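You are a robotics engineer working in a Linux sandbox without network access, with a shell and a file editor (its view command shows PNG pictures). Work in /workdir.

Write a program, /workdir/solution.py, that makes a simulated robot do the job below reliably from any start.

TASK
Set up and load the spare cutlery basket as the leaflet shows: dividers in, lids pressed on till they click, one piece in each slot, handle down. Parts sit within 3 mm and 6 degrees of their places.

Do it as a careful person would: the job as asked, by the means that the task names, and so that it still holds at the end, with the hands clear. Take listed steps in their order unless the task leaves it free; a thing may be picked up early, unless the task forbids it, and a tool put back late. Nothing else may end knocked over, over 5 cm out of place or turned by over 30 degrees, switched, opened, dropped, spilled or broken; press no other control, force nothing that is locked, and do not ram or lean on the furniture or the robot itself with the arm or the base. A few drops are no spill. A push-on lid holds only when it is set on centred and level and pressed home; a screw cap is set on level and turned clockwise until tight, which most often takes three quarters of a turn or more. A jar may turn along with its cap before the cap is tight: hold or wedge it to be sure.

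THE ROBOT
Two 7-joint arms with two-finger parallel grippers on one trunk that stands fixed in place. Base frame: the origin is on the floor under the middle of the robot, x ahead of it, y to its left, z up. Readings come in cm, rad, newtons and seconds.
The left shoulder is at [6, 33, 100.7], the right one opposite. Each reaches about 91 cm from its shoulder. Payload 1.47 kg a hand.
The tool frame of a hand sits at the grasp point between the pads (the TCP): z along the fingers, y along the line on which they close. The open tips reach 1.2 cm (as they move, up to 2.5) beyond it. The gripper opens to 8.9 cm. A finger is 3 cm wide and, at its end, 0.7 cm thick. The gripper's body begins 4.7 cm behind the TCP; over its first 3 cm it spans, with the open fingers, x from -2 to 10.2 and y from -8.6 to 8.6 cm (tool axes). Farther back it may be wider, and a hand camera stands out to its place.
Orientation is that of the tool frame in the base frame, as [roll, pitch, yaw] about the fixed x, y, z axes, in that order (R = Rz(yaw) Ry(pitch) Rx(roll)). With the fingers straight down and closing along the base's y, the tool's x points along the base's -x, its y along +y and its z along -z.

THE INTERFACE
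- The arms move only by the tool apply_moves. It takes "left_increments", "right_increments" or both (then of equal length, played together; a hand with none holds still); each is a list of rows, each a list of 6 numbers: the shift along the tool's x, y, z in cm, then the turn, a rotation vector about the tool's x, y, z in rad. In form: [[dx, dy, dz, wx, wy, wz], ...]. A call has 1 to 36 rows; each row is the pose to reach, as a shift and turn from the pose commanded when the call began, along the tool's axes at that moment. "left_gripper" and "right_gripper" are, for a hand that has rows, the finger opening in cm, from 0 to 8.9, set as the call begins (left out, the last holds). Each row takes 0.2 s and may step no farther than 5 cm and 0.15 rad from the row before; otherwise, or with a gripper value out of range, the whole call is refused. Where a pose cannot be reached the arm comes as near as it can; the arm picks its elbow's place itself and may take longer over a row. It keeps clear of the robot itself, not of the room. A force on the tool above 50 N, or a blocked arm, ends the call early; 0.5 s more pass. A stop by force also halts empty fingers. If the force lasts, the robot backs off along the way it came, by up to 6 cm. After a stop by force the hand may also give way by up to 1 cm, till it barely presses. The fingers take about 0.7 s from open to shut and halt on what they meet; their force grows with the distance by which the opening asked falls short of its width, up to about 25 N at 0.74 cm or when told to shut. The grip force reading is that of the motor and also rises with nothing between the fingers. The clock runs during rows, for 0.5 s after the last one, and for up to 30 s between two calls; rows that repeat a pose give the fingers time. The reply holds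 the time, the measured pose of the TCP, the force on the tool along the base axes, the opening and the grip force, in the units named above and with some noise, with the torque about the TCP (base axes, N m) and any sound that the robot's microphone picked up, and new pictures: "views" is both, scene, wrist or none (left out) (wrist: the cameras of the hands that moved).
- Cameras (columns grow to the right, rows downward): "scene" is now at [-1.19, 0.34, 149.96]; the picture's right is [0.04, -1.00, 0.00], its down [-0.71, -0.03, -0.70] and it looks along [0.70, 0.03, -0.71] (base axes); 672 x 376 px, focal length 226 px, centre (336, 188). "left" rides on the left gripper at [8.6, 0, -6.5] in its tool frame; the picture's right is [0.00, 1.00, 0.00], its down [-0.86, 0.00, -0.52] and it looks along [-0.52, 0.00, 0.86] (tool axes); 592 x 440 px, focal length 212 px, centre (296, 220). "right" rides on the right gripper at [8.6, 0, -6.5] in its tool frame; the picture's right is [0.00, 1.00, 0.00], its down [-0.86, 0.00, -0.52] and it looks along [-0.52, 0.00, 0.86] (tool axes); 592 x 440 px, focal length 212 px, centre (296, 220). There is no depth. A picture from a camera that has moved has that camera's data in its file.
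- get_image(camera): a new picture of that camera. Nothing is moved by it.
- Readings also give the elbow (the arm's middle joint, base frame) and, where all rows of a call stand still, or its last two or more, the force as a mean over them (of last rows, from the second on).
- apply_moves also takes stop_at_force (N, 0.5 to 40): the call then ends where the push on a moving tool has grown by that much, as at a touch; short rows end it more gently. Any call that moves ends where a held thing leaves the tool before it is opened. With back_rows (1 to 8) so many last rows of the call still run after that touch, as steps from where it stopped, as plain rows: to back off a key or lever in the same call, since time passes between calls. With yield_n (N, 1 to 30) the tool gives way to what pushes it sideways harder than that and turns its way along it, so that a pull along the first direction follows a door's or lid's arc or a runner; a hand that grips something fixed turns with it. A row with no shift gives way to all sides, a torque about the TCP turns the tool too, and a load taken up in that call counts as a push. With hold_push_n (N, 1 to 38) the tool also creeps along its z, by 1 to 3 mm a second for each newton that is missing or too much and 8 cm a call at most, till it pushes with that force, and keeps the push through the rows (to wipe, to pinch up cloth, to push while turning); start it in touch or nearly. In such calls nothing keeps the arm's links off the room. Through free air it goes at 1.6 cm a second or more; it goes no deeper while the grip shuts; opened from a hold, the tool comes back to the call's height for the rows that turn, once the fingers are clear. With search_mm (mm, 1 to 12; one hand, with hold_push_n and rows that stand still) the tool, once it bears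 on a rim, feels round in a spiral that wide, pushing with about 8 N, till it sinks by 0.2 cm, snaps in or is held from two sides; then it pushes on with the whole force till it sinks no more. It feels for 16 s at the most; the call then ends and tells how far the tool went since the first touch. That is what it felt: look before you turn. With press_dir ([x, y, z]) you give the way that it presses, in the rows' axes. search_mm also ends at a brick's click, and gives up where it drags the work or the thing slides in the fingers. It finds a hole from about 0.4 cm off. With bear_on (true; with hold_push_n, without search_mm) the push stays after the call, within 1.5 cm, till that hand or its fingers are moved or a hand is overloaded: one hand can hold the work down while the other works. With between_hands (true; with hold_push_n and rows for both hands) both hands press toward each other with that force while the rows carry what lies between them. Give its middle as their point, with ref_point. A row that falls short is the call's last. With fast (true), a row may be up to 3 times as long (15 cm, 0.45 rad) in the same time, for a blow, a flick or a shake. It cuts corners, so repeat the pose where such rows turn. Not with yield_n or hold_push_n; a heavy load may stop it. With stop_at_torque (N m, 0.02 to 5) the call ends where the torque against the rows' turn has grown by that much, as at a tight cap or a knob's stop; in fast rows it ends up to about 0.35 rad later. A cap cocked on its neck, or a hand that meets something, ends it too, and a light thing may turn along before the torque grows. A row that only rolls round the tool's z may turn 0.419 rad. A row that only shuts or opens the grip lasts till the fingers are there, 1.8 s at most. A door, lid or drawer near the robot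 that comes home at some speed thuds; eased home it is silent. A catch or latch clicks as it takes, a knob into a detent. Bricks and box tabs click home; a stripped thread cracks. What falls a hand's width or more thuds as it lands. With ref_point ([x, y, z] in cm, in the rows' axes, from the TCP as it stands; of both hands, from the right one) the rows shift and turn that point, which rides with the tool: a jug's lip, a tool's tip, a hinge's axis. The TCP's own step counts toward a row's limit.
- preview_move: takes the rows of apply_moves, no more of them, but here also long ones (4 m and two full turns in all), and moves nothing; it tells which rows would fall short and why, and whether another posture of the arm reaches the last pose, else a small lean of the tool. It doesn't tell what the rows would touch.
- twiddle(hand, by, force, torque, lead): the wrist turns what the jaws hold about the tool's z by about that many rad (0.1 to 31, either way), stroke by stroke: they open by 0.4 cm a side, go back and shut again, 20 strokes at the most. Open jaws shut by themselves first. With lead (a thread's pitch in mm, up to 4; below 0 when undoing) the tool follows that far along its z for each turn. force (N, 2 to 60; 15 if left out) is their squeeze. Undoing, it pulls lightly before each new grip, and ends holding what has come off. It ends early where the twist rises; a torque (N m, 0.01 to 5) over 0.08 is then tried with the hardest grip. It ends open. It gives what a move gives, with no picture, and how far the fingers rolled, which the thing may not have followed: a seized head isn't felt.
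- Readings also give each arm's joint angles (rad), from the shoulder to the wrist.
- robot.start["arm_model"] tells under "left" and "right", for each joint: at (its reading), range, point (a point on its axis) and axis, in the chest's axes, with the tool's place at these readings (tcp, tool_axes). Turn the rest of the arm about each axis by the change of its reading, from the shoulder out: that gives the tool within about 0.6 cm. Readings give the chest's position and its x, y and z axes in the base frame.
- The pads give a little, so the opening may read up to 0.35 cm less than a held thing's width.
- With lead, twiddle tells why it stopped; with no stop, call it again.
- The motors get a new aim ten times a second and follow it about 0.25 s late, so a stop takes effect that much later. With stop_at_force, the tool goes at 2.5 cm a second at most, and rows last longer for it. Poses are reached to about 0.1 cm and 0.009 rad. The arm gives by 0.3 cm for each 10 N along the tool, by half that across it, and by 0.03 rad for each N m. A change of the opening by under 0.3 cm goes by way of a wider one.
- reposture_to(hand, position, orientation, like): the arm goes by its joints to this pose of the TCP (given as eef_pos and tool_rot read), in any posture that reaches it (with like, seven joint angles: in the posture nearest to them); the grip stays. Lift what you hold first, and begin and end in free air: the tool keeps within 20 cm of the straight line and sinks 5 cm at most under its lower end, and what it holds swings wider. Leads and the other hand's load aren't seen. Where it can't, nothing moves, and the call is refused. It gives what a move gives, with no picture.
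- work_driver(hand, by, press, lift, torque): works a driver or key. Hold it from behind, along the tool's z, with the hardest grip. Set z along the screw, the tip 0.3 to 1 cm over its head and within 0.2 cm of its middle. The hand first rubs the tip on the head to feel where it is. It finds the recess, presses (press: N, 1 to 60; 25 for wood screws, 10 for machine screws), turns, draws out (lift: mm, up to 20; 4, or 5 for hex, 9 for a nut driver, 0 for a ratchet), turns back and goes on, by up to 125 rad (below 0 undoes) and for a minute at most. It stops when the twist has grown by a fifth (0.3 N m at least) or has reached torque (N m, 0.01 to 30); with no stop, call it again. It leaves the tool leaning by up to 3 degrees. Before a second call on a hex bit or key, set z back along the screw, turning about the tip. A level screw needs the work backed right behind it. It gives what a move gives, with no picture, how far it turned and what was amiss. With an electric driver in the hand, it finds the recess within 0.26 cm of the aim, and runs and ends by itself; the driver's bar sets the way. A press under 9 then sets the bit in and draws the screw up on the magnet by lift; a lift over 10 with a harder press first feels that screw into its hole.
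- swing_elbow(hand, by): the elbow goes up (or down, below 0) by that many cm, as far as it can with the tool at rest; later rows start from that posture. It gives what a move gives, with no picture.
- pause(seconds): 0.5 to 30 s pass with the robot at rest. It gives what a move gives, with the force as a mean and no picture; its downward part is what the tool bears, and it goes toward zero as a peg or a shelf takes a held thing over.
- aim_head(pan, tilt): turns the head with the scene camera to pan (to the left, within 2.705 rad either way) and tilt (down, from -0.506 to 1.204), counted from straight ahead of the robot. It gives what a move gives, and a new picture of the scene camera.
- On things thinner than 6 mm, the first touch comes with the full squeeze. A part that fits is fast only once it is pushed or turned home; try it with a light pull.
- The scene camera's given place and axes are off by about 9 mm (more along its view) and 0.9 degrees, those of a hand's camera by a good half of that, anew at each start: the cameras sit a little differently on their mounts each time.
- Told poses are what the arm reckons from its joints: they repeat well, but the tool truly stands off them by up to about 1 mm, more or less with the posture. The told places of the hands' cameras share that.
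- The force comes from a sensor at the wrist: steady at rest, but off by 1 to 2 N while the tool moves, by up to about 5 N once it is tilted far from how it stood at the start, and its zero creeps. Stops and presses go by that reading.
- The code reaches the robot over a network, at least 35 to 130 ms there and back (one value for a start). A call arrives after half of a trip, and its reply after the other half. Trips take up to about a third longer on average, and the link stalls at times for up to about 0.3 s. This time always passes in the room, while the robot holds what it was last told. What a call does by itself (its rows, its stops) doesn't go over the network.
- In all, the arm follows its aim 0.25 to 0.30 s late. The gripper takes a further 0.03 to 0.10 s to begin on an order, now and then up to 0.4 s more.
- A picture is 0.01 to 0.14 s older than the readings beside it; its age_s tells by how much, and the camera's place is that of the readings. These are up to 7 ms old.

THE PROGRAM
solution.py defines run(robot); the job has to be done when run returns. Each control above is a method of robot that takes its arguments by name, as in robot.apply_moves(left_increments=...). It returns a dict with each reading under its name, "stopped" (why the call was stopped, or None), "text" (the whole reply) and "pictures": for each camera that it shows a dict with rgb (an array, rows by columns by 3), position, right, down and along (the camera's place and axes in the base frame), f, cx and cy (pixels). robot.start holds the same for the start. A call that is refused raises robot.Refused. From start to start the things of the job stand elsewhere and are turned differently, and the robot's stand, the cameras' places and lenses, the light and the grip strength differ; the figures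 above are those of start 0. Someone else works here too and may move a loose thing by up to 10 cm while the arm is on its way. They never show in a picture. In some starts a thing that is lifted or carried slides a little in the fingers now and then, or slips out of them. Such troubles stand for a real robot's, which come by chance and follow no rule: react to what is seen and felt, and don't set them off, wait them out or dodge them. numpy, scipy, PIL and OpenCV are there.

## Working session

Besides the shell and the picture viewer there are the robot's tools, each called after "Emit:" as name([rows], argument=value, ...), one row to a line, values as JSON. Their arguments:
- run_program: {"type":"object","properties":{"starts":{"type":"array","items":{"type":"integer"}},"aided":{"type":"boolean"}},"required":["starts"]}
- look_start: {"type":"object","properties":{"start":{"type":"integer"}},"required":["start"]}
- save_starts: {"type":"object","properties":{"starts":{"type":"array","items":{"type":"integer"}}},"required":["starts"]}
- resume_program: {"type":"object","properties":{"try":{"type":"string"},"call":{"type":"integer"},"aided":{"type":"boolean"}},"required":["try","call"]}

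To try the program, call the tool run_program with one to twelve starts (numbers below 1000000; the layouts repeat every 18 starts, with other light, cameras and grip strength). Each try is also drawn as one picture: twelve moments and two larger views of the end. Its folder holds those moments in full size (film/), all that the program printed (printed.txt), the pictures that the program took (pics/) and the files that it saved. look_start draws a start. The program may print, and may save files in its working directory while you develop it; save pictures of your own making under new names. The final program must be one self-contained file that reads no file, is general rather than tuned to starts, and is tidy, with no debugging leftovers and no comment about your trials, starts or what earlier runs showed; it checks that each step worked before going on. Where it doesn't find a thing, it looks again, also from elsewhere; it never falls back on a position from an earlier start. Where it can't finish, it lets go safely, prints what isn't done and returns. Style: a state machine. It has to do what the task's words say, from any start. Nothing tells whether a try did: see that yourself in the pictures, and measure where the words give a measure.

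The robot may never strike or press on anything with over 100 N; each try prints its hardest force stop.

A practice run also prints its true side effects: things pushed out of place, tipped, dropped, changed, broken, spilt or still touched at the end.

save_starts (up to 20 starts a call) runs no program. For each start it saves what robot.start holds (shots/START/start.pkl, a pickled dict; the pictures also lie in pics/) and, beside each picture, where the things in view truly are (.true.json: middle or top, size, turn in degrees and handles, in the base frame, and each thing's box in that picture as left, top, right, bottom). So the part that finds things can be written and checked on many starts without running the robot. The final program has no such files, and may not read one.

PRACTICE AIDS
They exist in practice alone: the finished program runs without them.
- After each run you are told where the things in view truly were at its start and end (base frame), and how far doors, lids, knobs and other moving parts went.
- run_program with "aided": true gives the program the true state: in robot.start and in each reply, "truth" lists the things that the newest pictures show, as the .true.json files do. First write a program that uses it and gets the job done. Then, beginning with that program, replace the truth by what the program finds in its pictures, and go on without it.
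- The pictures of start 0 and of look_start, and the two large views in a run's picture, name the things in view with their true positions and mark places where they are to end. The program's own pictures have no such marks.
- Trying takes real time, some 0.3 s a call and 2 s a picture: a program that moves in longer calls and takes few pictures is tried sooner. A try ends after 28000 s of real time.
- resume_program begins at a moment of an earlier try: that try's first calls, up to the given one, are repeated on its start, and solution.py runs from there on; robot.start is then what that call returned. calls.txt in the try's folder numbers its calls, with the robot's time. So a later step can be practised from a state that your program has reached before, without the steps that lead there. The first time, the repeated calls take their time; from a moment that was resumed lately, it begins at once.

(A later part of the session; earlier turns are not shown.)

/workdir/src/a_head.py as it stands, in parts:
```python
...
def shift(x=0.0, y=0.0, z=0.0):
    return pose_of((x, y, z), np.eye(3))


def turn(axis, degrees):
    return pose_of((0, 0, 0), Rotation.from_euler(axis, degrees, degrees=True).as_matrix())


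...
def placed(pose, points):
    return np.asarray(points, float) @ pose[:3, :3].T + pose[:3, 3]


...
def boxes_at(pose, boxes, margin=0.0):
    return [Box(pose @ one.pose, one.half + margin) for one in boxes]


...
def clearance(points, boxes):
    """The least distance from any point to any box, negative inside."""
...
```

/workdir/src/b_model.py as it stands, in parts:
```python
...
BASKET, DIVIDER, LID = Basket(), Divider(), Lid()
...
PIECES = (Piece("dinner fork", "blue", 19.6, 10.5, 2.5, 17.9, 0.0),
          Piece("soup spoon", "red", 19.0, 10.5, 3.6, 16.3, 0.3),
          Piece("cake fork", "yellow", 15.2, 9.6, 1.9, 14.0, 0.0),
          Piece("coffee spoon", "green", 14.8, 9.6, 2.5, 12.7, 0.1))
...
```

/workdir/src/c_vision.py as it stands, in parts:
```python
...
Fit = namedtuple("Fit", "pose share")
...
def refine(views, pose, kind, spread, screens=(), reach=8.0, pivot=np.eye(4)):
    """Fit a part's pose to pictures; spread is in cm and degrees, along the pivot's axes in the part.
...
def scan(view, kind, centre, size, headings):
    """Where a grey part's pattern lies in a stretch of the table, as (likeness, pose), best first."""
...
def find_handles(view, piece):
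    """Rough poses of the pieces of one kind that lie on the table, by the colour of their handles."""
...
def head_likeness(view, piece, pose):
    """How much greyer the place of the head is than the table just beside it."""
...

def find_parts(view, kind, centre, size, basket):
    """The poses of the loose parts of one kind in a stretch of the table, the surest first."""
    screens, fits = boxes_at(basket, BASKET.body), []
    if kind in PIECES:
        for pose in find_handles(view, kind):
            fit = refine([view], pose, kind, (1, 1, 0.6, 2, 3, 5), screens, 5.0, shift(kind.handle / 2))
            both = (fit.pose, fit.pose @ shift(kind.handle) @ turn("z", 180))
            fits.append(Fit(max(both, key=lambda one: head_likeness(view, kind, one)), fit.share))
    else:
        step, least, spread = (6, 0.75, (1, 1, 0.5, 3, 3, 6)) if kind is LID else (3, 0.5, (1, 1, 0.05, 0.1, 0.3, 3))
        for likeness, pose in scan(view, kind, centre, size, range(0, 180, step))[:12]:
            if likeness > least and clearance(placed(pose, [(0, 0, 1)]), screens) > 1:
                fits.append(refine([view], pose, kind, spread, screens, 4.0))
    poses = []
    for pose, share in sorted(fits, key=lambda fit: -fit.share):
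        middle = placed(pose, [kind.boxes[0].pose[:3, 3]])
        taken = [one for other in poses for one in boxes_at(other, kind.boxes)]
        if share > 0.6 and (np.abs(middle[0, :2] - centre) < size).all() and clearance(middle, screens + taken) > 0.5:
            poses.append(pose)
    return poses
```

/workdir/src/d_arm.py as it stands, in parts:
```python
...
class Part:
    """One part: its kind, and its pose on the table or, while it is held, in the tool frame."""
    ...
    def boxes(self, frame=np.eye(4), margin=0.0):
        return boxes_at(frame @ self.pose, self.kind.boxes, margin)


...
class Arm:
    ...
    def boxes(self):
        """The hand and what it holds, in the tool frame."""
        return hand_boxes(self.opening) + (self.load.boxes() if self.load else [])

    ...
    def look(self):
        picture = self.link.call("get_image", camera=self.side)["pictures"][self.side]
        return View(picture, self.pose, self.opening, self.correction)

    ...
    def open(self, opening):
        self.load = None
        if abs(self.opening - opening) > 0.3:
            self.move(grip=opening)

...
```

```bash
cd /workdir && cat src/f_job.py
```

```text
# ---------------------------------------------------------------- the job

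class State(Enum):
    FIND_BASKET = auto()
    CALIBRATE = auto()
    SEARCH = auto()
    CHOOSE = auto()
    PICK = auto()
    RELAY = auto()
    INSERT_DIVIDER = auto()
    SET_LID = auto()
    PRESS_LID = auto()
    HAND_OVER = auto()
    INSERT_PIECE = auto()
    RECOVER = auto()
    FINISH = auto()
    DONE = auto()


# Which arm takes which loose part, by which end and grip, and whether only to pass it to the other arm.
Plan = namedtuple("Plan", "arm part flip grip relay")

MOST_TROUBLES = 5


class Job:
    """The state machine.  Each state has a method of its name, which gives the next state."""

    def __init__(self, robot):
        link = Link(robot)
        self.arms = [Arm(link, "left"), Arm(link, "right")]
        self.bench, self.todo, self.given_up = Bench(), list(STEPS), []
        self.parked, self.calibrated = [], []
        self.plan = self.arm = None
        self.troubles = self.searches = 0

    def run(self, state=State.FIND_BASKET):
        while state is not State.DONE:
            try:
                state = getattr(self, state.name.lower())()
            except Trouble as trouble:
                print(f"{self.todo[0].label if self.todo else 'at the end'}: {trouble}")
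                self.troubles += 1
                state = State.RECOVER

    # ------------------------------------------------------------ helpers

    @property
    def step(self):
        return self.todo[0]

    def other(self, arm):
        return self.arms[arm is self.arms[0]]

    def go(self, arm, goal):
        """Bring one hand to a pose, with the other out of the way unless it offers a part."""
        other = self.other(arm)
        if not other.load:
            self.park(other)
        self.parked = [side for side in self.parked if side != arm.side]
        arm.travel(goal, [TABLE] + self.bench.obstacles() + boxes_at(other.pose, other.boxes()))

    def park(self, arm):
        if arm.side not in self.parked:
            other = self.other(arm)
            arm.travel(camera_at((40, 40 * arm.sign, MAT_Z + 39), -40 * arm.sign, 15),
                       [TABLE] + self.bench.obstacles() + boxes_at(other.pose, other.boxes()))
            self.parked.append(arm.side)

    def look_from(self, place):
        """A picture straight down from a place, by the hand that gets there best."""
        options = [(arm, camera_at(place, way, 31)) for arm in self.arms for way in (0, -35 * arm.sign)]
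        costs = [arm.linkage.strains(np.array([tool]))[0] + 0.02 * abs(place[1] - 33 * arm.sign)
                 + 0.01 * abs(heading(tool)) for arm, tool in options]
        arm, tool = cheapest(options, costs, "look there")
        arm.open(0.0)
        self.go(arm, tool)
        return arm.look()

    def sight_load(self, arm, views, spread, screens=(), reach=10.0):
        """Measure how the load sits in the fingers; it may have slid, most of all about their pads."""
        kind, pose = arm.load.kind, arm.pose @ arm.load.pose
        pads = shift(*placed(inverse(arm.load.pose), (0, 0, 1.5)))
        fit = refine(views, pose, kind, spread, screens, reach, pads)
        if fit.share < 0.5:
            raise Trouble(f"the {kind.name} does not sit in the fingers as it should")
        arm.load.pose = inverse(arm.pose) @ fit.pose

    def step_done(self, pose):
        self.bench.fitted.append(Part(self.todo.pop(0).kind, pose))
        self.troubles = self.searches = 0
        return State.CHOOSE

    # ------------------------------------------------------------ finding

    def find_basket(self):
        for x, y in ((54, -4), (54, 20), (54, -28), (64, -4), (44, -4)):
            basket = find_basket(self.look_from((x, y, MAT_Z + 40)), (x + 14, y))
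            if basket is not None:
                self.bench.basket = basket
                self.bench.home = basket if self.bench.home is None else self.bench.home
                return State.CALIBRATE
        raise Trouble("the basket is nowhere to be seen")

    def calibrate(self):
        """Each hand looks at the basket's rim from several sides, to learn how its camera sits."""
        for arm in sorted(self.arms, key=lambda arm: arm.side in self.parked):
            if arm.side in self.calibrated:
                continue
            side = arm.sign
            tools = [camera_at(placed(self.bench.basket, (x, y * side, BASKET.top + z)), way * side, lean)
                     for x, y, z, way, lean in ((-5, 2, 20, 0, 31), (-10, 10, 20, -90, 45),
                                                (-15, 4, 15, -170, -35), (-11, 13, 17, 90, -10))]
            arm.open(0.0)
            views = []
            for tool, strain in zip(tools, arm.linkage.strains(np.array(tools))):
                if np.isfinite(strain):
                    self.go(arm, tool)
                    views.append(arm.look())
            arm.correction, fit = calibrate(views, self.bench.basket)
            if len(views) < 2 or fit.share < 0.5:
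                raise Trouble(f"the {arm.side} camera's pictures of the basket do not agree")
            self.bench.basket = levelled(fit.pose, MAT_Z)
            self.calibrated.append(arm.side)
        return State.SEARCH

    def search(self):
        """Look the table over for loose parts, each time from other places."""
        x, z, y = ((-21, 32, 33), (-12, 38, 26), (-26, 27, 38))[self.searches % 3]
        self.searches += 1
        kinds, parts = {step.kind for step in self.todo}, []
        stretches = [(y, 33), (0, 0), (-y, -33)]
        for camera_y, middle_y in stretches[::-1] if "left" in self.parked else stretches:
            view = self.look_from(placed(self.bench.home, (x, camera_y, z)))
            centre, size = placed(self.bench.home, (-8, middle_y, 0))[:2], (24, 26 if middle_y else 16)
            for kind in kinds:
                for pose in find_parts(view, kind, centre, size, self.bench.basket):
                    part = Part(kind, pose)
                    if clearance([middle_of(part)], [one for known in parts for one in known.boxes()]) > 0.6:
                        parts.append(part)
        self.bench.note_loose(parts)
        return State.CHOOSE

    # ------------------------------------------------------------ taking a part

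    def choose(self):
        """Settle the part, arm and grip for the next step."""
        if not self.todo:
            return State.FINISH
        kind, place = self.step.kind, self.bench.basket @ self.step.place
        parts = [part for part in self.bench.loose if part.kind is kind]
        if not parts and self.searches < 3:
            return State.SEARCH
        if not parts:
            raise Trouble(f"no loose {kind.name} is to be seen")
        plans, costs = [], []
        for rank, part in enumerate(parts):
            grips, obstacles = kind.grips(part.pose), self.bench.obstacles(but=part)
            last_grips = kind.head_grips() if kind in PIECES else grips
            for arm in self.arms:
                own, others = (grip_costs(one, place, last_grips) for one in (arm, self.other(arm)))
                direct, relayed = (others.min(), own.min()) if kind in PIECES else (own, others.min())
                for flip in (0,) if kind in PIECES else (0, 180):
                    pose = settled(part.pose) @ turn("z", flip)
                    taking = grip_costs(arm, pose, grips) + rank + [
                        crowding(placed(pose @ grip.tool, skin(hand_boxes(kind.opening))), obstacles, 0.6)
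                        for grip in grips]
                    for relay, finishing in ((False, direct), (True, relayed + 3)):
                        plans += [Plan(arm, part, flip, grip, relay) for grip in range(len(grips))]
                        costs += list(taking + finishing)
            if min(costs) < rank + 4.5:
                break
        self.plan = cheapest(plans, costs, f"take a {kind.name}")
        self.arm = self.plan.arm
        return State.PICK

    def pick(self):
        """Look at the part again from just above, then take it."""
        arm, part, flip, grip, relay = self.plan
        kind, planned = part.kind, settled(part.pose) @ turn("z", flip)
        arm.open(kind.opening)
        self.go(arm, raised(planned @ kind.grips(planned)[grip].tool, 9))
        centre = middle_of(part)
        seen = [Part(kind, pose) for pose in find_parts(arm.look(), kind, centre[:2], (9, 9), self.bench.basket)]
        near = [one for one in seen if np.linalg.norm(middle_of(one) - centre) < 2]
        if not near:
            raise Trouble(f"the {kind.name} is not where it was")
        ends = [settled(near[0].pose) @ turn("z", way) for way in ((0,) if kind in PIECES else (0, 180))]
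        part.pose = min(ends, key=lambda pose: apart(pose, planned)[1])
        if apart(part.pose, planned)[1] > 15:
            return State.CHOOSE
        tool = part.pose @ kind.grips(part.pose)[grip].tool
        arm.move((raised(tool, 3), 3))
        if arm.move((raised(tool, 0.6), 0.5), (tool, 0.2), limit=4):
            if arm.pose[2, 3] > tool[2, 3] + 0.4:
                raise Trouble(f"the fingers met something above the {kind.name}")
            arm.move((raised(arm.pose, 0.08), 1))
        tool = raised(tool, arm.pose[2, 3] - tool[2, 3])
        arm.close(Part(kind, inverse(tool) @ part.pose), kind.width)
        self.bench.loose.remove(part)
        arm.move((raised(tool, 2), 1), (raised(tool, 6), 2.5))
        if relay:
            return State.RELAY
        return {DIVIDER: State.INSERT_DIVIDER, LID: State.SET_LID}.get(kind, State.HAND_OVER)

    def relay(self):
        self.lay_down(self.arm, self.other(self.arm))
        return State.CHOOSE

    def lay_down(self, arm, taker):
        """Set the load on a free spot before the basket, where the taker can pick it up."""
        kind, obstacles = arm.load.kind, self.bench.obstacles()
        if kind in PIECES:
            lying, ways = shift(-kind.length / 2, 0, kind.half_thickness), (90, -90)
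        else:
            lying, ways = np.eye(4), (0, 60, -60)
        spots = [levelled(self.bench.front @ shift(x, y), MAT_Z) @ turn("z", way) @ lying
                 for x in (0, -2.5) for y in range(-24, 25, 6) for way in ways]
        points = skin(hand_boxes(arm.opening + 1.4) + arm.load.boxes())
        costs = np.array([crowding(placed(arm.holding_at(spot), points), obstacles, 1.0) for spot in spots])
        costs += reach_costs(arm, [arm.holding_at(spot) for spot in spots], 6)
        for index in np.flatnonzero(np.isfinite(costs)):
            costs[index] += grip_costs(taker, spots[index], kind.grips(spots[index])).min()
            costs[index] += 0.02 * np.linalg.norm(spots[index][:2, 3] - arm.pose[:2, 3])
        spot = cheapest(spots, costs, f"lay the {kind.name} down")
        tool = arm.holding_at(spot)
        self.go(arm, raised(tool, 6))
        fingers = placed(tool, skin(hand_boxes(arm.opening)))[:, 2].min()
        tool = raised(tool, max(MAT_Z - fingers, 0))
        arm.move((raised(tool, 1.5), 2.5))
        arm.move((raised(tool, 0.6), 0.5), (raised(tool, -1), 0.15), limit=3)
        arm.open(arm.opening + 1.4)
        self.bench.loose.insert(0, Part(kind, spot))
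        arm.move((raised(tool, 8), 3))

    # ------------------------------------------------------------ dividers and lids

    def insert_divider(self):
        arm, place = self.arm, self.step.place
        mouth = BASKET.top - BASKET.floor
        self.go(arm, raised(arm.holding_at(self.bench.basket @ place), mouth + 2))
        for aside in ((0, 0), (0.12, 0), (-0.12, 0), (0, 0.12), (0, -0.12)):
            view = arm.look()
            self.sight_load(arm, [view], (0.4, 0.15, 0.1, 0.1, 0.3, 0.5))
            basket = self.bench.sight_basket(view, arm.load.boxes(arm.pose, 0.15))
            seat = arm.holding_at(basket @ shift(*aside) @ place)
            arm.move((raised(seat, mouth + 0.5), 1))
            if not arm.move((raised(seat, mouth - 1.2), 0.15), limit=4):
                break
            arm.move((raised(seat, mouth + 2), 1))
        else:
            raise Trouble("the divider does not go into its grooves")
        arm.move((raised(seat, 0.6), 0.5), (raised(seat, -0.4), 0.15), limit=6)
        if arm.pose[2, 3] > seat[2, 3] + 0.4:
            raise Trouble("the divider sticks half way")
        arm.open(DIVIDER.opening)
        arm.move((raised(seat, 8), 3))
        view = arm.look()
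        goal = self.bench.sight_basket(view) @ place
        fit = refine([view], goal, DIVIDER, (0.1, 0.3, 0.3, 0.1, 2, 2), reach=4.0, pivot=shift(z=DIVIDER.top))
        if fit.share < 0.4 or apart(fit.pose, goal)[0] > 0.5:
            raise Trouble("the divider is not seen in its grooves")
        return self.step_done(place)

    def set_lid(self):
        arm, place = self.arm, self.step.place
        self.go(arm, raised(arm.holding_at(self.bench.basket @ place), 3))
        for _ in range(3):
            view = arm.look()
            self.sight_load(arm, [view], (0.4, 0.2, 0.3, 1, 5, 1))
            seat = arm.holding_at(self.bench.sight_basket(view, arm.load.boxes(arm.pose, 0.15)) @ place)
            distance, angle = apart(arm.pose, raised(seat, 3))
            if distance < 0.6 and angle < 2.5:
                break
            arm.move((raised(seat, 3), 1))
        arm.move((raised(seat, 1.1), 1))
        arm.move((raised(seat, -0.3), 0.1), limit=5)
        arm.open(LID.opening)
        arm.move((raised(seat, 7), 3))
        return State.PRESS_LID

    def sight_lid(self, arm):
        """The basket's pose, and that of the lid of this step in the basket's frame."""
        view, place = arm.look(), self.step.place
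        basket = self.bench.sight_basket(view, boxes_at(self.bench.basket @ place, LID.boxes, 0.2))
        fit = refine([view], basket @ place, LID, (0.4, 0.4, 0.4, 3, 3, 3))
        if fit.share < 0.5:
            raise Trouble("the lid is not seen on the basket")
        return basket, inverse(basket) @ fit.pose

    def press_lid(self):
        """Press on the lid's middle, beside the slot, till it clicks."""
        arm, place = self.arm, self.step.place
        basket, lid = self.sight_lid(arm)
        if np.linalg.norm((lid - place)[:2, 3]) > 0.35:
            raise Trouble("the lid lies off its place")
        presses = [Grip(hand_over(1.5 * np.cos(np.radians(lean)), LID.top + corner_drop(lean), lean), dislike)
                   for lean, dislike in ((20, 0.0), (30, 0.2), (42, 0.6))]
        tool = basket @ place @ cheapest(presses, grip_costs(arm, basket @ place, presses), "press the lid").tool
        arm.heard = ""
        arm.move((raised(tool, 4), 3), grip=2.6)
        for force in (20, 30):
            arm.move((raised(tool, 0.9), 2))
            arm.move((raised(tool, -1.5), 0.12), limit=force)
            if "snap" in arm.heard or "click" in arm.heard:
                break
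        else:
            raise Trouble("the lid did not click")
        arm.move((raised(tool, 7) @ shift(-5), 3))
        lid = self.sight_lid(arm)[1]
        if apart(lid, place)[0] > 0.35:
            raise Trouble("the lid is not home")
        return self.step_done(shift(*lid[:2, 3], BASKET.top))

    # ------------------------------------------------------------ cutlery

    def hand_over(self):
        """One hand offers the piece level over the mat, and the other takes it by the head."""
        giver, taker = self.arm, self.other(self.arm)
        kind, obstacles = giver.load.kind, [TABLE] + self.bench.obstacles()
        opening, grips = kind.head_width + 1.2, kind.head_grips()
        hand = skin(hand_boxes(opening))
        giving = boxes_at(inverse(giver.load.pose), hand_boxes(kind.opening))
        costs = grip_costs(taker, self.bench.basket @ self.step.place, grips)
        costs += [crowding(placed(grip.tool, hand), giving, 1.5) for grip in grips]
        grip = cheapest(grips, costs, "take the piece over").tool
        offers = [levelled(self.bench.front @ shift(0, y), MAT_Z + 7) @ turn("z", way * taker.sign) @ shift(-9)
                  for y in range(-12, 13, 6) for way in (90, 110)]
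        points = np.vstack([placed(grip, hand), skin(giving)])
        costs = reach_costs(giver, [giver.holding_at(offer) for offer in offers], 5)
        costs += reach_costs(taker, [offer @ grip for offer in offers], 8)
        costs += [crowding(placed(offer, points), obstacles, 2.5) + 0.01 * abs(abs(heading(offer)) - 90)
                  for offer in offers]
        offer = cheapest(offers, costs, "offer the piece")
        self.go(giver, giver.holding_at(offer))
        taker.open(opening)
        self.go(taker, offer @ grip @ shift(z=-5.5))
        hands = [one for arm in self.arms for one in boxes_at(arm.pose, hand_boxes(arm.opening), 0.15)]
        self.sight_load(giver, [taker.look(), giver.look()], (0.4, 0.2, 0.3, 0.5, 4, 0.7), hands)
        piece = giver.pose @ giver.load.pose
        tool = piece @ grip
        taker.move((tool @ shift(z=-3.5), 2))
        if taker.move((tool, 0.5), limit=4):
            raise Trouble("the fingers met the piece's head")
        taker.close(Part(kind, inverse(grip)), kind.head_width)
        giver.open(kind.opening)
        giver.move((raised(giver.pose, 6) @ shift(z=-1), 2.5))
        self.arm = taker
        return State.INSERT_PIECE

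    def insert_piece(self):
        arm, kind, place = self.arm, self.step.kind, self.step.place
        lid_place = next(part.pose for part in self.bench.fitted
                         if part.kind is LID and abs(part.pose[1, 3] - place[1, 3]) < 1)
        slot = shift(place[0, 3], 0, BASKET.floor - BASKET.top) @ turn("y", -90)
        mouth = BASKET.top + LID.top - BASKET.floor
        hover = raised(self.bench.basket @ lid_place @ slot, mouth + 2.4)
        self.go(arm, arm.holding_at(hover @ shift(z=place[0, 3] + 10.5)))
        self.sight_load(arm, [arm.look()], (0.3, 0.15, 0.15, 2, 4, 2), reach=14.0)
        arm.move((arm.holding_at(hover), 2.5))
        for aside in (0, 0.12, -0.12, 0.24, -0.24):
            view = arm.look()
            self.sight_load(arm, [view], (0.15, 0.1, 0.1, 1, 1.5, 1), reach=6.0)
            held = arm.load.boxes(arm.pose, 0.15)
            basket = self.bench.sight_basket(view, held)
            lid = refine([view], basket @ lid_place, LID, (0.1, 0.1, 0.05, 0.1, 0.1, 0.5),
                         held + self.bench.standing(basket), 3.0).pose
            seat = arm.holding_at(lid @ shift(aside) @ slot)
            arm.move((raised(seat, mouth + 0.6), 1))
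            if not arm.move((raised(seat, mouth - 1.0), 0.12), limit=3):
                break
            arm.move((raised(seat, mouth + 2.4), 1))
        else:
            raise Trouble("the handle does not go into its slot")
        opening = kind.head_width + 1.0
        hand, standing = skin(hand_boxes(opening), 0.4), self.bench.standing(basket)
        height = next((height for height in np.arange(0.2, 4, 0.25)
                       if clearance(placed(raised(seat, height), hand), standing) > 0.4), 4.0)
        arm.move((raised(seat, height), 0.5), limit=5)
        if arm.pose[2, 3] > seat[2, 3] + height + 2:
            raise Trouble("the handle sticks in its slot")
        arm.open(opening)
        arm.move((arm.pose @ shift(z=-4), 2), (raised(arm.pose @ shift(z=-6), 2), 2.5))
        view = arm.look()
        piece = self.bench.sight_basket(view) @ lid_place @ slot
        face = [(x, y, kind.half_thickness) for x in mouth + np.array((0.5, 0.75, 1.0)) for y in (-0.3, 0, 0.3)]
        if np.median(view.tint_at(kind.tint, placed(piece, face))) < 8:
            raise Trouble("the piece is not seen in its slot")
        return self.step_done(lid_place @ slot)

    # ------------------------------------------------------------ trouble, and the end

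    def recover(self):
        """Free the hands, then take stock of the table anew."""
        return State.FINISH

    def finish(self):
        if self.troubles > MOST_TROUBLES:
            return State.DONE
        for arm in self.arms:
            if not arm.load:
                self.park(arm)
        undone = [step.label for step in self.given_up + self.todo]
        print("Not done: " + ", ".join(undone) if undone else "The basket is set up and loaded.")
        return State.DONE


def run(robot):
    Job(robot).run()
```

```bash
cd /workdir && cat dev/build.py dev/hooks.py dev/lib.py dev/vm.py dev/t7.py; ls runs
```

```text
import sys,glob
text=''.join(open(f).read() for f in sorted(glob.glob('/workdir/src/*.py')))
if len(sys.argv)>1:
    text+=open('/workdir/dev/hooks.py').read()+'\nSTOP = '+(sys.argv[2] if len(sys.argv)>2 else 'None')+'\n'
open('/workdir/solution.py','w').write(text)
compile(text,'solution.py','exec'); print(text.count('\n'),'lines')


# ================================================================ development hooks
import copyreg, glob, pickle, time, traceback, os
np.set_printoptions(suppress=True, linewidth=220, precision=2)
DEV = dict(calls=0, state='', shots=0, truth=[], job=None)
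_KINDS = {'basket': BASKET, 'divider': DIVIDER, 'lid': LID, **{p.name: p for p in PIECES}}
def _show(p): return np.round(np.r_[p[:3, 3], Rotation.from_matrix(p[:3, :3]).as_euler('xyz', degrees=True)], 2)
def _pack(o):
    if isinstance(o, (Basket, Divider, Lid, Piece)): return ('K', o.name)
    if isinstance(o, Part): return ('P', o.kind.name, o.pose)
    if isinstance(o, Step): return ('S', o.label)
    if isinstance(o, Box): return ('B', o.pose, o.half)
    if isinstance(o, Arm): return ('A', o.side)
    if isinstance(o, Plan): return ('N', [_pack(x) for x in o])
    if isinstance(o, list): return ('L', [_pack(x) for x in o])
    return ('V', o)
def _unpack(o, job):
    t = o[0]
    if t == 'K': return _KINDS[o[1]]
    if t == 'P':
        for p in job.bench.loose:
            if p.kind.name == o[1] and np.array_equal(p.pose, o[2]): return p
        return Part(_KINDS[o[1]], o[2])
    if t == 'S': return next(s for s in STEPS if s.label == o[1])
    if t == 'B': return Box(o[1], o[2])
    if t == 'A': return job.arms[o[1] == 'right']
    if t == 'N': return Plan(*[_unpack(x, job) for x in o[1]])
    if t == 'L': return [_unpack(x, job) for x in o[1]]
    return o[1]
def _save(job, state):
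    link = job.arms[0].link
    d = dict(state=state, calls=DEV['calls'], time=link.readings['time'], model=link.readings['arm_model'],
             pose=link.readings['left_eef_pos'],
             job={k: _pack(v) for k, v in vars(job).items() if k not in ('arms', 'bench')},
             bench={k: _pack(v) for k, v in vars(job.bench).items()},
             arms=[{k: _pack(v) for k, v in vars(a).items() if k not in ('link', 'linkage')} for a in job.arms])
    pickle.dump(d, open(f"state_{DEV['calls']:04d}_{state}.pkl", 'wb'))
_call = Link.call
def _logged_call(self, control, **a):
    DEV['calls'] += 1
    r = _call(self, control, **a)
    if 'truth' in r and control == 'get_image': DEV['truth'] = r['truth']
    if control != 'get_image':
        h = a.get('hand') or ('left' if 'left_increments' in a else 'right')
        extra = [l for l in r['text'].split('\n') if not l.startswith(('left_', 'right_', 'chest', 'head', 'time', 'right joints', 'left joints', 'stops so far'))]
        print(f"  {DEV['calls']} t{r['time']:.0f}", h[0], control[:3], len(a.get(h + '_increments', [])) or '', r[h + '_eef_pos'], 'F', r[h + '_wrist_force'],
              'w', r[h + '_gripper_width'], 'q', np.round(r[h + '_joint angles'], 1).tolist(), *[e[:260] for e in extra])
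    return r
Link.call = _logged_call
_look = Arm.look
def _logged_look(self):
    picture = self.link.call("get_image", camera=self.side)["pictures"][self.side]
    job = DEV['job']
    name = f"v{DEV['calls']:04d}_{DEV['state']}_{self.side[0]}.pkl"
    other = job.other(self)
    pickle.dump(dict(picture={k: (np.asarray(v, np.uint8) if k == 'rgb' else v) for k, v in picture.items()}, tool=self.pose, opening=self.opening, correction=self.correction, truth=DEV['truth'],
                     basket=job.bench.basket, load=_pack(self.load), other=(other.pose, other.opening, _pack(other.load)), fitted=_pack(job.bench.fitted),
                     label=job.todo[0].label if job.todo else ''), open(name, 'wb'))
    print('  look', name)
    if job.todo and DEV['state'] not in ('search', 'calibrate', 'find_basket'):
        kind = job.todo[0].kind.name
        for t in DEV['truth']:
            if kind in t['name'] and np.linalg.norm(np.array(t['centre'])[:2] - self.pose[:2, 3]) < 13:
                print('     T', t['name'], t['centre'], t['yaw'], t['tilt'], t['foot_top_z'])
    return View(picture, self.pose, self.opening, self.correction)
Arm.look = _logged_look
_refine = refine
def refine(views, pose, kind, spread, screens=(), reach=8.0, pivot=np.eye(4)):
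    fit = _refine(views, pose, kind, spread, screens, reach, pivot)
    if DEV['state'] != 'search':
        d = step_between(pose @ pivot, fit.pose @ pivot)
        mid = placed(fit.pose, ((kind.length / 2 if kind in PIECES else 0), 0, 0))
        print('     fit', getattr(kind, 'name', 'assembly'), 'share %.2f' % fit.share, 'moved', d[:3], np.degrees(d[3:]), 'at', mid, _show(fit.pose)[3:])
    return fit
_calibrate = calibrate
def calibrate(views, basket):
    c, fit = _calibrate(views, basket)
    print('     calibration', _show(c), 'basket', _show(fit.pose), 'share %.2f' % fit.share, len(views))
    return c, fit
def _wrap(name):
    method = getattr(Job, name)
    def wrapped(self):
        DEV['state'] = name; _save(self, name)
        print(f"== {name} {self.todo[0].label if self.todo else ''} (call {DEV['calls']}, cpu {time.process_time():.0f}, real {time.time() - DEV['t0']:.0f})")
        if STOP and STOP(self, name): return State.DONE
        out = method(self)
        if name == 'search':
            for p in self.bench.loose: print('     loose', p.kind.name, _show(p.pose))
        if name == 'choose' and out is State.PICK:
            print('     plan', self.plan.arm.side, _show(self.plan.part.pose), self.plan[2:])
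        return out
    setattr(Job, name, wrapped)
for _s in State:
    if _s is not State.DONE: _wrap(_s.name.lower())
def run(robot):
    DEV['t0'] = time.time()
    state = State.FIND_BASKET
    if 'arm_model' not in robot.start:
        for f in sorted(glob.glob('/workdir/runs/*/state_*.pkl'), reverse=True):
            d = pickle.load(open(f, 'rb'))
            if abs(d['time'] - robot.start['time']) < 0.25 and np.allclose(d['pose'], robot.start['left_eef_pos'], atol=0.06) and d['state'] != 'recover': break
        else: raise SystemExit('no state')
        print('resuming', f)
        robot.start['arm_model'] = d['model']; DEV['calls'] = d['calls']
        job = Job(robot)
        for k, v in d['bench'].items(): setattr(job.bench, k, _unpack(v, job))
        for k, v in d['job'].items(): setattr(job, k, _unpack(v, job))
        for a, s in zip(job.arms, d['arms']):
            for k, v in s.items(): setattr(a, k, _unpack(v, job))
        state = State[d['state'].upper()]
    else:
        job = Job(robot)
    DEV['job'] = job
    job.run(state)
    print('real', time.time() - DEV['t0'], 'cpu', time.process_time())
import sys,glob,pickle,os,json,time
sys.path.insert(0,'/workdir/dev')
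for f in sorted(glob.glob('/workdir/src/*.py')): exec(compile(open(f).read(),f,'exec'))
from PIL import Image, ImageDraw
np.set_printoptions(suppress=True,linewidth=200,precision=3)
def stack(ims,out,c=1):
    w=max(i.width for i in ims);h=max(i.height for i in ims)
    W=Image.new('RGB',(w*c,h*((len(ims)+c-1)//c)))
    for k,i in enumerate(ims): W.paste(i,((k%c)*w,(k//c)*h))
    W.save(out)
def load(f): return pickle.load(open(glob.glob(f)[0],'rb'))
def tool_of(r,h): return pose_of(r[h+'_eef_pos'],Rotation.from_euler('xyz',r[h+'_tool_rot']).as_matrix())
def old_view(f,corr=np.eye(4)):
    d=load(f); h=d['cam']; return View(d,pose_of(*d[h+'_pose']),d[h+'_w'],corr)
def new_view(f,corr=None):
    d=load(f); v=View(d['picture'],d['tool'],d['opening'],d['correction'] if corr is None else corr); v.d=d; return v
def show(p): return np.round(np.r_[p[:3,3],Rotation.from_matrix(p[:3,:3]).as_euler('xyz',degrees=True)],2)
def draw(view,items,scale=1,crop=None,label='',screens=()):
    im=Image.fromarray(view.rgb.astype(np.uint8)).resize((592*scale,440*scale),Image.BICUBIC); dr=ImageDraw.Draw(im)
    for pose,shape in items:
        e=shape.edges(placed(inverse(pose),view.camera[:3,3])); uv=(view.project(placed(pose,e.points))+.5)*scale
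        for u,v in uv: dr.rectangle([u-.5,v-.5,u+.5,v+.5],fill=(255,0,255))
        P,px,n,_=match_edges(view,view.camera,pose,shape,screens,1.3)
        for u,v in (px+.5)*scale: dr.rectangle([u-.5,v-.5,u+.5,v+.5],fill=(0,255,0))
    if crop: im=im.crop(tuple(int(c*scale) for c in crop))
    ImageDraw.Draw(im).text((3,3),label,fill=(255,255,0)); return im
def linkages(i=6):
    s=load(f'/workdir/shots/{i}/start.pkl'); ch=pose_of(s['chest position'],np.transpose(s['chest axes']))
    return {h:Linkage(s['arm_model'][h],ch) for h in ('left','right')}
from lib import *
import argparse
ap=argparse.ArgumentParser(); ap.add_argument('files',nargs='+'); ap.add_argument('-c',type=int,default=3); ap.add_argument('-s',type=float,default=1); ap.add_argument('--crop')
a=ap.parse_args(); ims=[]
for f in a.files:
    im=Image.fromarray(load(f)['picture']['rgb'])
    if a.crop: im=im.crop(tuple(map(int,a.crop.split(','))))
    im=im.resize((int(im.width*a.s),int(im.height*a.s)),Image.BICUBIC); ImageDraw.Draw(im).text((3,3),f[5:],fill=(255,255,0)); ims.append(im)
stack(ims,'/workdir/tmp/a.png',min(a.c,len(ims)))
from lib import *
for d in sorted(glob.glob('/workdir/runs/009_*')):
    for h in 'rl':
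        V=[new_view(f) for f in sorted(glob.glob(d+f'/v*calibrate_{h}.pkl'))]
        t=time.time(); c,fit=calibrate(V,V[0].d['basket']); print(d[-8:],h,show(c),show(fit.pose),round(fit.share,2),round(time.time()-t,1),V[0].focal, show(inverse(V[0].tool)@V[0].told))
for d in sorted(glob.glob('/workdir/runs/009_*')):
    for f in sorted(glob.glob(d+'/v*search*')):
        v=new_view(f); B=v.d['basket']; o=[]
        for lk,p in scan(v,DIVIDER,placed(B,(-8,0,0))[:2],(24,50),range(0,180,3))[:10]:
            fit=refine([v],p,DIVIDER,(1,1,.05,.1,.3,3),boxes_at(B,BASKET.body),4.0); q=inverse(B)@fit.pose
            top=sample(v.rgb,v.project(placed(fit.pose,[(x,0,7.3) for x in np.linspace(-4.5,4.5,10)]))[None])[0]
            o.append(('TRUE ' if abs(q[0,3]+16.2)<1 and abs(q[1,3]-2)<6 else '')+'%.2f %.2f (%d,%d) %s'%(lk,fit.share,q[0,3],q[1,3],np.median(top,0).astype(int)))
        print(f[-28:],' | '.join(o))
002_start1
003_start2
004_start6
005_start6
006_start6
007_start6
008_start6
009_start0
009_start17
009_start6
009_start8
```

```bash
cd /workdir && time python3 dev/t7.py
```

```text
9_start0 r [-0.22  0.18  1.31  0.24  0.04  0.07] [79.15 -7.4  74.81  0.   -0.   -0.28] 0.79 1.7 211.5 [  8.51   0.16  -6.44 -30.95   0.17  90.04]
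9_start0 l [-0.55 -0.43  0.41  0.13  0.08 -0.29] [78.95 -7.34 74.79 -0.    0.   -0.14] 0.93 1.0 211.5 [  8.63  -0.1   -6.49 -31.07  -0.12  89.87]
_start17 r [ 0.63  0.47 -0.05  0.15 -0.31 -0.32] [79.07  2.74 74.8  -0.    0.   -0.04] 0.84 1.7 211.5 [  8.65  -0.01  -6.41 -31.19  -0.04  90.  ]
_start17 l [-0.51  0.58  0.72  0.59  0.25 -0.41] [79.08  2.52 74.79 -0.    0.    0.53] 0.69 1.9 211.5 [  8.66   0.13  -6.47 -31.12   0.11  89.99]
9_start6 r [-0.38  0.07 -0.12 -0.86 -0.11 -0.19] [59.11 -7.32 74.81 -0.   -0.   -0.39] 0.77 1.6 211.5 [  8.69   0.01  -6.45 -31.04  -0.04  89.91]
9_start6 l [-0.38  0.46 -0.59 -0.46  0.37 -0.02] [59.05 -7.56 74.8  -0.    0.    0.1 ] 0.85 1.6 211.5 [  8.55   0.11  -6.52 -31.04  -0.02  89.94]
9_start8 r [ 0.16 -0.18  1.23 -0.03 -0.65 -0.12] [ 64.08 -17.26  74.81   0.     0.     0.08] 0.85 1.6 211.5 [  8.6    0.02  -6.49 -31.24  -0.1   89.96]
9_start8 l [ 0.08  0.01  1.46  0.31 -0.06  0.03] [ 64.22 -17.28  74.8   -0.     0.     0.41] 0.94 1.7 211.5 [  8.64  -0.06  -6.42 -31.27  -0.1   89.99]
09_start0/v0022_search_l.pkl 0.91 0.62 (4,26) [254 237 194] | TRUE 0.89 0.95 (-16,2) [100 107 113] | TRUE 0.88 1.00 (-16,7) [105 111 115] | 0.87 0.63 (4,31) [255 245 204] | 0.86 0.00 (3,11) [196 199 202] | 0.81 0.00 (-1,11) [188 191 196] | 0.76 0.48 (-7,37) [110 156 232] | 0.75 0.41 (-7,41) [104 152 230] | 0.75 0.70 (-7,34) [112 157 235] | 0.73 0.56 (-24,40) [248 224 196]
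09_start0/v0025_search_r.pkl TRUE 0.95 1.00 (-15,7) [97 98 99] | TRUE 0.95 1.00 (-15,1) [ 95  98 100] | TRUE 0.94 1.00 (-15,-3) [73 77 78] | 0.90 0.00 (1,12) [162 163 162] | 0.89 0.00 (0,12) [158 159 160] | 0.81 0.00 (1,-12) [137 144 149] | 0.78 0.00 (-1,-12) [134 141 147] | 0.75 0.61 (-7,27) [ 80 120 185] | 0.73 0.52 (-7,31) [ 65 108 178] | 0.69 0.00 (-5,2) [143 149 153]
09_start0/v0027_search_r.pkl TRUE 0.93 1.00 (-15,-3) [ 96 101 105] | 0.90 0.00 (0,-11) [186 186 186] | 0.87 0.00 (1,-11) [191 191 191] | 0.72 0.00 (-5,-2) [170 175 180] | 0.71 0.00 (-5,-6) [166 170 174] | 0.67 0.84 (-29,-40) [183 182 179] | 0.66 0.53 (-2,-47) [198 175 133] | 0.64 0.75 (-8,-48) [200 174 132] | 0.61 0.53 (-24,-25) [231 225 215] | 0.61 0.58 (-24,-27) [232 228 218]
9_start17/v0024_search_l.pkl TRUE 0.79 0.91 (-15,1) [119 139 153] | TRUE 0.77 0.88 (-15,7) [120 139 152] | 0.76 0.47 (-7,34) [ 80 144 245] | 0.74 0.36 (-6,41) [ 74 141 243] | 0.74 0.61 (-20,7) [ 90 112 134] | 0.73 0.47 (-7,37) [ 81 146 246] | 0.73 0.79 (-1,12) [186 205 225] | 0.72 0.79 (2,12) [185 203 221] | 0.68 0.39 (-24,47) [254 253 228] | 0.65 0.58 (-24,18) [251 236 199]
9_start17/v0026_search_l.pkl TRUE 0.96 1.00 (-16,2) [126 136 146] | TRUE 0.95 0.97 (-16,7) [133 140 143] | TRUE 0.92 0.92 (-16,-3) [104 117 128] | 0.89 0.00 (2,12) [199 209 217] | 0.87 0.00 (-1,12) [201 212 221] | 0.75 0.00 (1,-12) [201 221 238] | 0.74 0.50 (-7,27) [ 75 142 240] | 0.74 0.55 (-24,-7) [234 210 174] | 0.69 0.00 (-1,-12) [187 207 222] | 0.68 0.62 (-6,2) [137 164 186]
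9_start17/v0029_search_r.pkl 0.91 0.00 (1,-11) [154 162 165] | 0.88 0.00 (-1,-11) [152 160 164] | TRUE 0.83 0.97 (-16,-2) [ 91 100 106] | 0.82 0.66 (-6,-2) [ 91 108 124] | 0.80 0.82 (-6,-6) [ 92 111 127] | 0.71 0.80 (-8,-3) [68 77 86] | 0.70 0.82 (-8,0) [65 74 83] | 0.69 0.88 (-8,-7) [63 72 79] | 0.65 0.88 (-24,-27) [238 230 210] | 0.64 0.72 (-3,-48) [191 175 136]
09_start6/v0024_search_l.pkl TRUE 0.90 1.00 (-16,7) [90 96 98] | TRUE 0.89 0.98 (-15,1) [86 88 94] | 0.85 0.60 (4,31) [209 184 142] | 0.85 0.60 (4,35) [211 187 142] | 0.84 0.60 (4,24) [204 179 138] | 0.84 0.60 (4,20) [203 176 134] | 0.84 0.00 (3,11) [145 148 154] | 0.79 0.00 (-1,11) [146 150 156] | 0.78 0.45 (-7,41) [ 58 106 194] | 0.77 0.41 (-6,37) [ 61 110 194]
09_start6/v0027_search_r.pkl TRUE 0.95 1.00 (-16,2) [130 125 123] | TRUE 0.95 1.00 (-16,7) [129 124 121] | TRUE 0.93 1.00 (-16,-3) [95 94 94] | 0.91 0.65 (-24,33) [251 240 214] | 0.91 0.00 (2,12) [186 184 186] | 0.89 0.00 (0,12) [187 185 186] | 0.85 0.00 (1,-12) [175 177 183] | 0.82 0.00 (-1,-12) [173 175 181] | 0.72 0.44 (-7,28) [ 63 114 208] | 0.71 0.00 (-6,-3) [175 177 183]
09_start6/v0029_search_r.pkl TRUE 0.95 1.00 (-16,-2) [105 106 109] | 0.87 0.41 (-24,4) [241 212 182] | TRUE 0.83 0.88 (-16,2) [106 105 107] | 0.69 0.64 (6,-48) [203 166 118] | 0.69 0.48 (-24,-25) [251 244 228] | 0.66 0.79 (-8,-11) [59 55 54] | 0.65 0.39 (5,-44) [207 169 116] | 0.64 0.59 (-19,2) [110 108 107] | 0.61 0.62 (6,-30) [222 190 140] | 0.61 0.54 (13,-47) [203 163 114]
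real	0m59.163s
user	1m13.738s
sys	0m1.056s
```

```bash
cd /workdir && python3 dev/vm.py runs/009_start6/v*search* runs/009_start0/v*search* -c 3; ls runs/009_start6; grep -v "^  [0-9]" runs/009_start6/printed.txt | head -70
```

```text
calls.txt
film
film.png
pics
printed.txt
solution.py
state_0000_find_basket.pkl
state_0004_calibrate.pkl
state_0022_search.pkl
state_0029_choose.pkl
v0004_find_basket_r.pkl
v0006_calibrate_r.pkl
v0008_calibrate_r.pkl
v0010_calibrate_r.pkl
v0012_calibrate_r.pkl
v0016_calibrate_l.pkl
v0018_calibrate_l.pkl
v0020_calibrate_l.pkl
v0022_calibrate_l.pkl
v0024_search_l.pkl
v0027_search_r.pkl
v0029_search_r.pkl
== find_basket divider 1 (call 0, cpu 1, real 0)
  look v0004_find_basket_r.pkl
     fit basket share 0.97 moved [ 0.23 -0.1  -0.04] [ 0.06 -1.44 -0.55] at [59.73 -7.85 74.76] [ 0.07 -1.44 -0.55]
== calibrate divider 1 (call 4, cpu 3, real 10)
  look v0006_calibrate_r.pkl
  look v0008_calibrate_r.pkl
  look v0010_calibrate_r.pkl
  look v0012_calibrate_r.pkl
     calibration [-0.35  0.06 -0.16 -0.94 -0.18 -0.13] basket [59.08 -7.35 74.88  0.    0.   -0.49] share 0.86 4
  look v0016_calibrate_l.pkl
  look v0018_calibrate_l.pkl
  look v0020_calibrate_l.pkl
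  look v0022_calibrate_l.pkl
     calibration [-0.39  0.45 -0.59 -0.47  0.39 -0.03] basket [59.05 -7.57 74.78 -0.   -0.    0.13] share 0.85 4
== search divider 1 (call 22, cpu 5, real 54)
  look v0024_search_l.pkl
  look v0027_search_r.pkl
  look v0029_search_r.pkl
     loose dinner fork [49.44 36.83 73.83  7.01 -5.3  -1.74]
     loose lid [ 42.78  36.3   74.52  -0.13  -1.92 103.06]
     loose dinner fork [49.33 31.94 74.3   5.77 -3.59 -0.54]
     loose dinner fork [49.77 27.22 75.13  2.04  4.68  0.25]
     loose soup spoon [49.09 22.21 75.22 -2.63 -0.45  0.24]
     loose divider [63.82 21.77 74.8  -0.    0.01 90.51]
     loose soup spoon [49.5  16.5  73.97 -5.61 -5.08  1.93]
     loose lid [40.51 12.31 74.77 -0.23  0.84 86.12]
     loose soup spoon [49.54 10.82 73.73 -2.96 -5.89  3.54]
     loose divider [34.54  7.2  74.78 -0.01 -0.   89.76]
     loose divider [43.02 -0.42 74.77  0.    0.08  0.17]
     loose divider [42.93 -5.5  74.77 -0.    0.05 -0.25]
     loose divider [ 42.86 -10.7   74.68   0.     0.3   -0.22]
     loose divider [ 50.4  -18.64  74.8   -0.     0.    89.78]
     loose lid [ 39.44 -20.59  74.6    1.61   1.9  137.09]
     loose cake fork [ 49.23 -22.14  74.53   0.45  -3.82  -4.59]
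     loose divider [ 37.28 -25.1   74.79   0.01  -0.01 136.44]
     loose cake fork [ 49.36 -26.81  74.02   4.    -5.87  -3.17]
     loose cake fork [ 48.89 -32.    75.36   1.48  -1.3   -0.89]
     loose divider [ 34.45 -32.34  74.81   0.    -0.04  90.78]
     loose divider [ 63.6  -35.27  74.81  -0.01  -0.01  89.38]
     loose coffee spoon [ 48.9  -36.74  75.7   -0.32   1.85  -0.05]
     loose divider [ 65.99 -38.09  74.8   -0.     0.04  92.6 ]
     loose coffee spoon [ 48.44 -41.25  76.95   1.86   5.02  -0.1 ]
     loose coffee spoon [ 48.67 -45.75  76.15  -0.71   2.45  -0.33]
     loose divider [ 60.46 -51.98  74.8   -0.    -0.01  90.84]
     loose lid [ 53.04 -57.63  74.04   0.4   -0.72  23.03]
== choose divider 1 (call 29, cpu 19, real 92)
real 91.59529328346252 cpu 19.216670312
```

View /workdir/tmp/a.png

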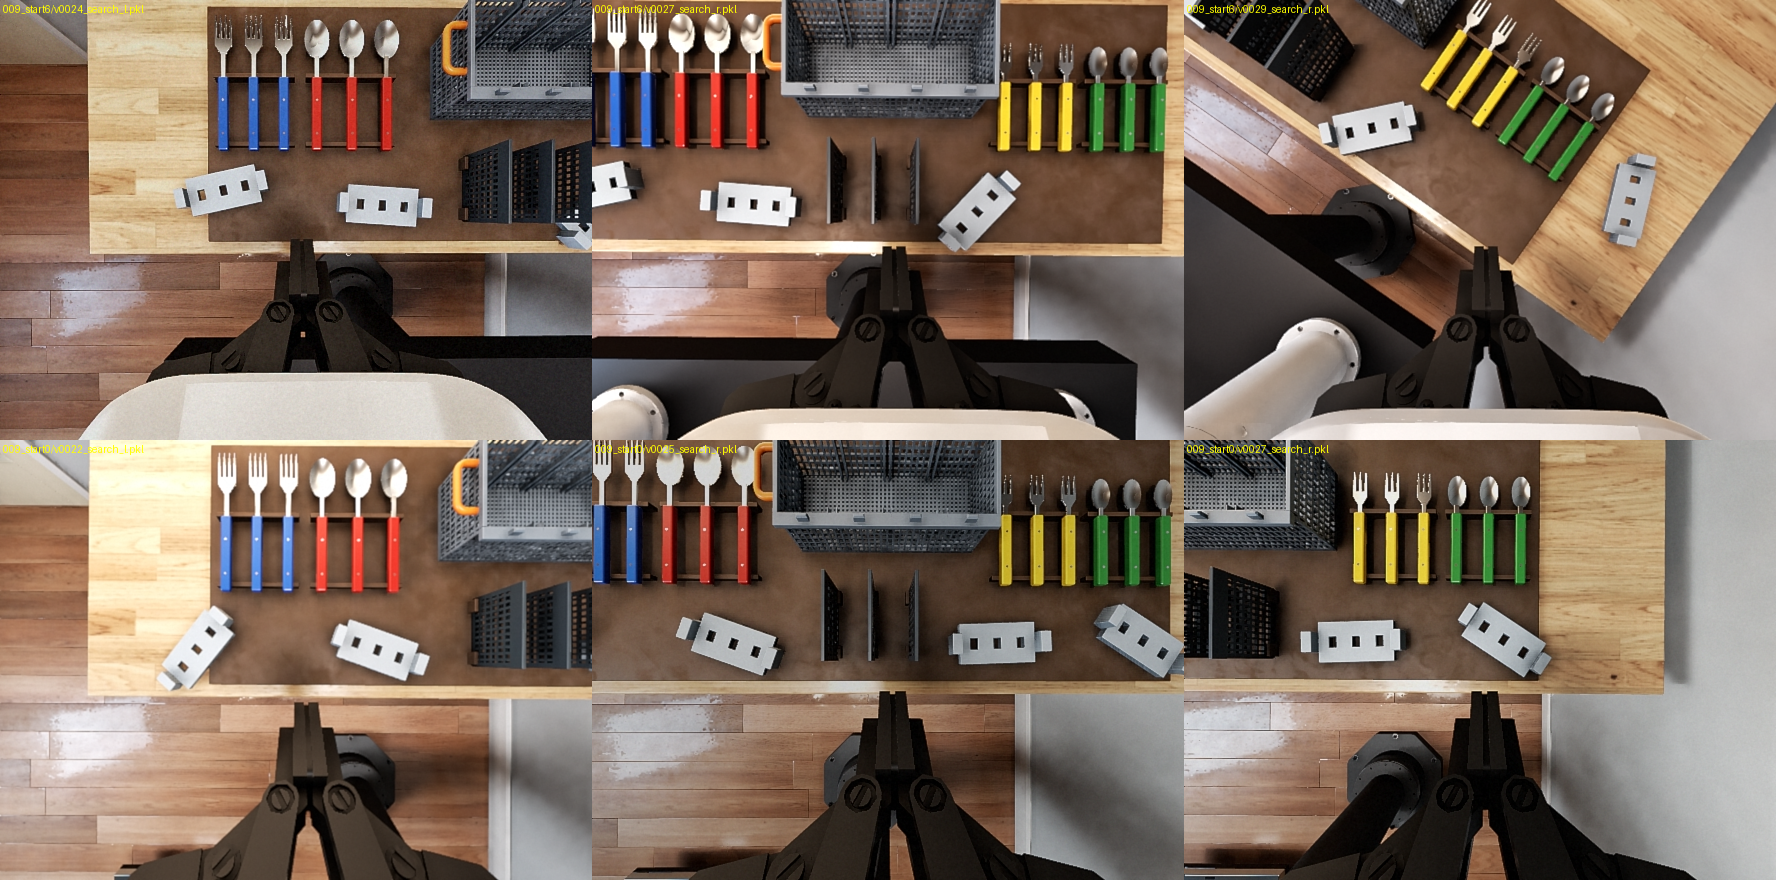

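```bash
cd /workdir && python3 - <<'EOF'
import re
p='src/c_vision.py'; s=open(p).read()
old=s[s.index('def find_parts('):]
new='''def find_parts(view, kind, centre, size, basket, close=False):
    """The poses of the loose parts of one kind in a stretch of the table, the surest first.

    Only a close look tells at what height a part lies and how it tilts.
    """
    screens, fits, free = boxes_at(basket, BASKET.body), [], 1.0 if close else 0.1
    if kind in PIECES:
        for pose in find_handles(view, kind):
            fit = refine([view], pose, kind, (1, 1, 0.6 * free, 2 * free, 3 * free, 5), screens, 5.0,
                         shift(kind.handle / 2))
            both = (fit.pose, fit.pose @ shift(kind.handle) @ turn("z", 180))
            fits.append(Fit(max(both, key=lambda one: head_likeness(view, kind, one)), fit.share))
    else:
        step, spread = (6, (1, 1, 0.5, 3, 3, 6)) if kind is LID else (3, (1, 1, 0.05, 0.1, 0.3, 3))
        for likeness, pose in scan(view, kind, centre, size, range(0, 180, step))[:12]:
            if likeness > 0.75 and clearance(placed(pose, [(0, 0, 1)]), screens) > 2.5:
                fits.append(refine([view], pose, kind, spread, screens, 4.0))
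    poses = []
    for pose, share in sorted(fits, key=lambda fit: -fit.share):
        middle = placed(pose, [kind.boxes[0].pose[:3, 3]])
        taken = [one for other in poses for one in boxes_at(other, kind.boxes)]
        if (share > (0.85 if kind is DIVIDER else 0.6) and (np.abs(middle[0, :2] - centre) < size).all()
                and clearance(middle, screens + taken) > 0.5):
            poses.append(pose)
    return poses

'''
s=s.replace(old,new); open(p,'w').write(s)
p='src/f_job.py'; s=open(p).read()
s=s.replace("(-15, 4, 15, -170, -35)","(-18, 4, 13, -170, -35)")
s=s.replace("""        seen = [Part(kind, pose) for pose in find_parts(arm.look(), kind, centre[:2], (9, 9), self.bench.basket)]
""","""        seen = [Part(kind, pose)
                for pose in find_parts(arm.look(), kind, centre[:2], (9, 9), self.bench.basket, close=True)]
""")
open(p,'w').write(s)
EOF
python3 dev/build.py dev "lambda job,name: name=='choose' and len(job.todo)<=11"
```

```text
1429 lines
```

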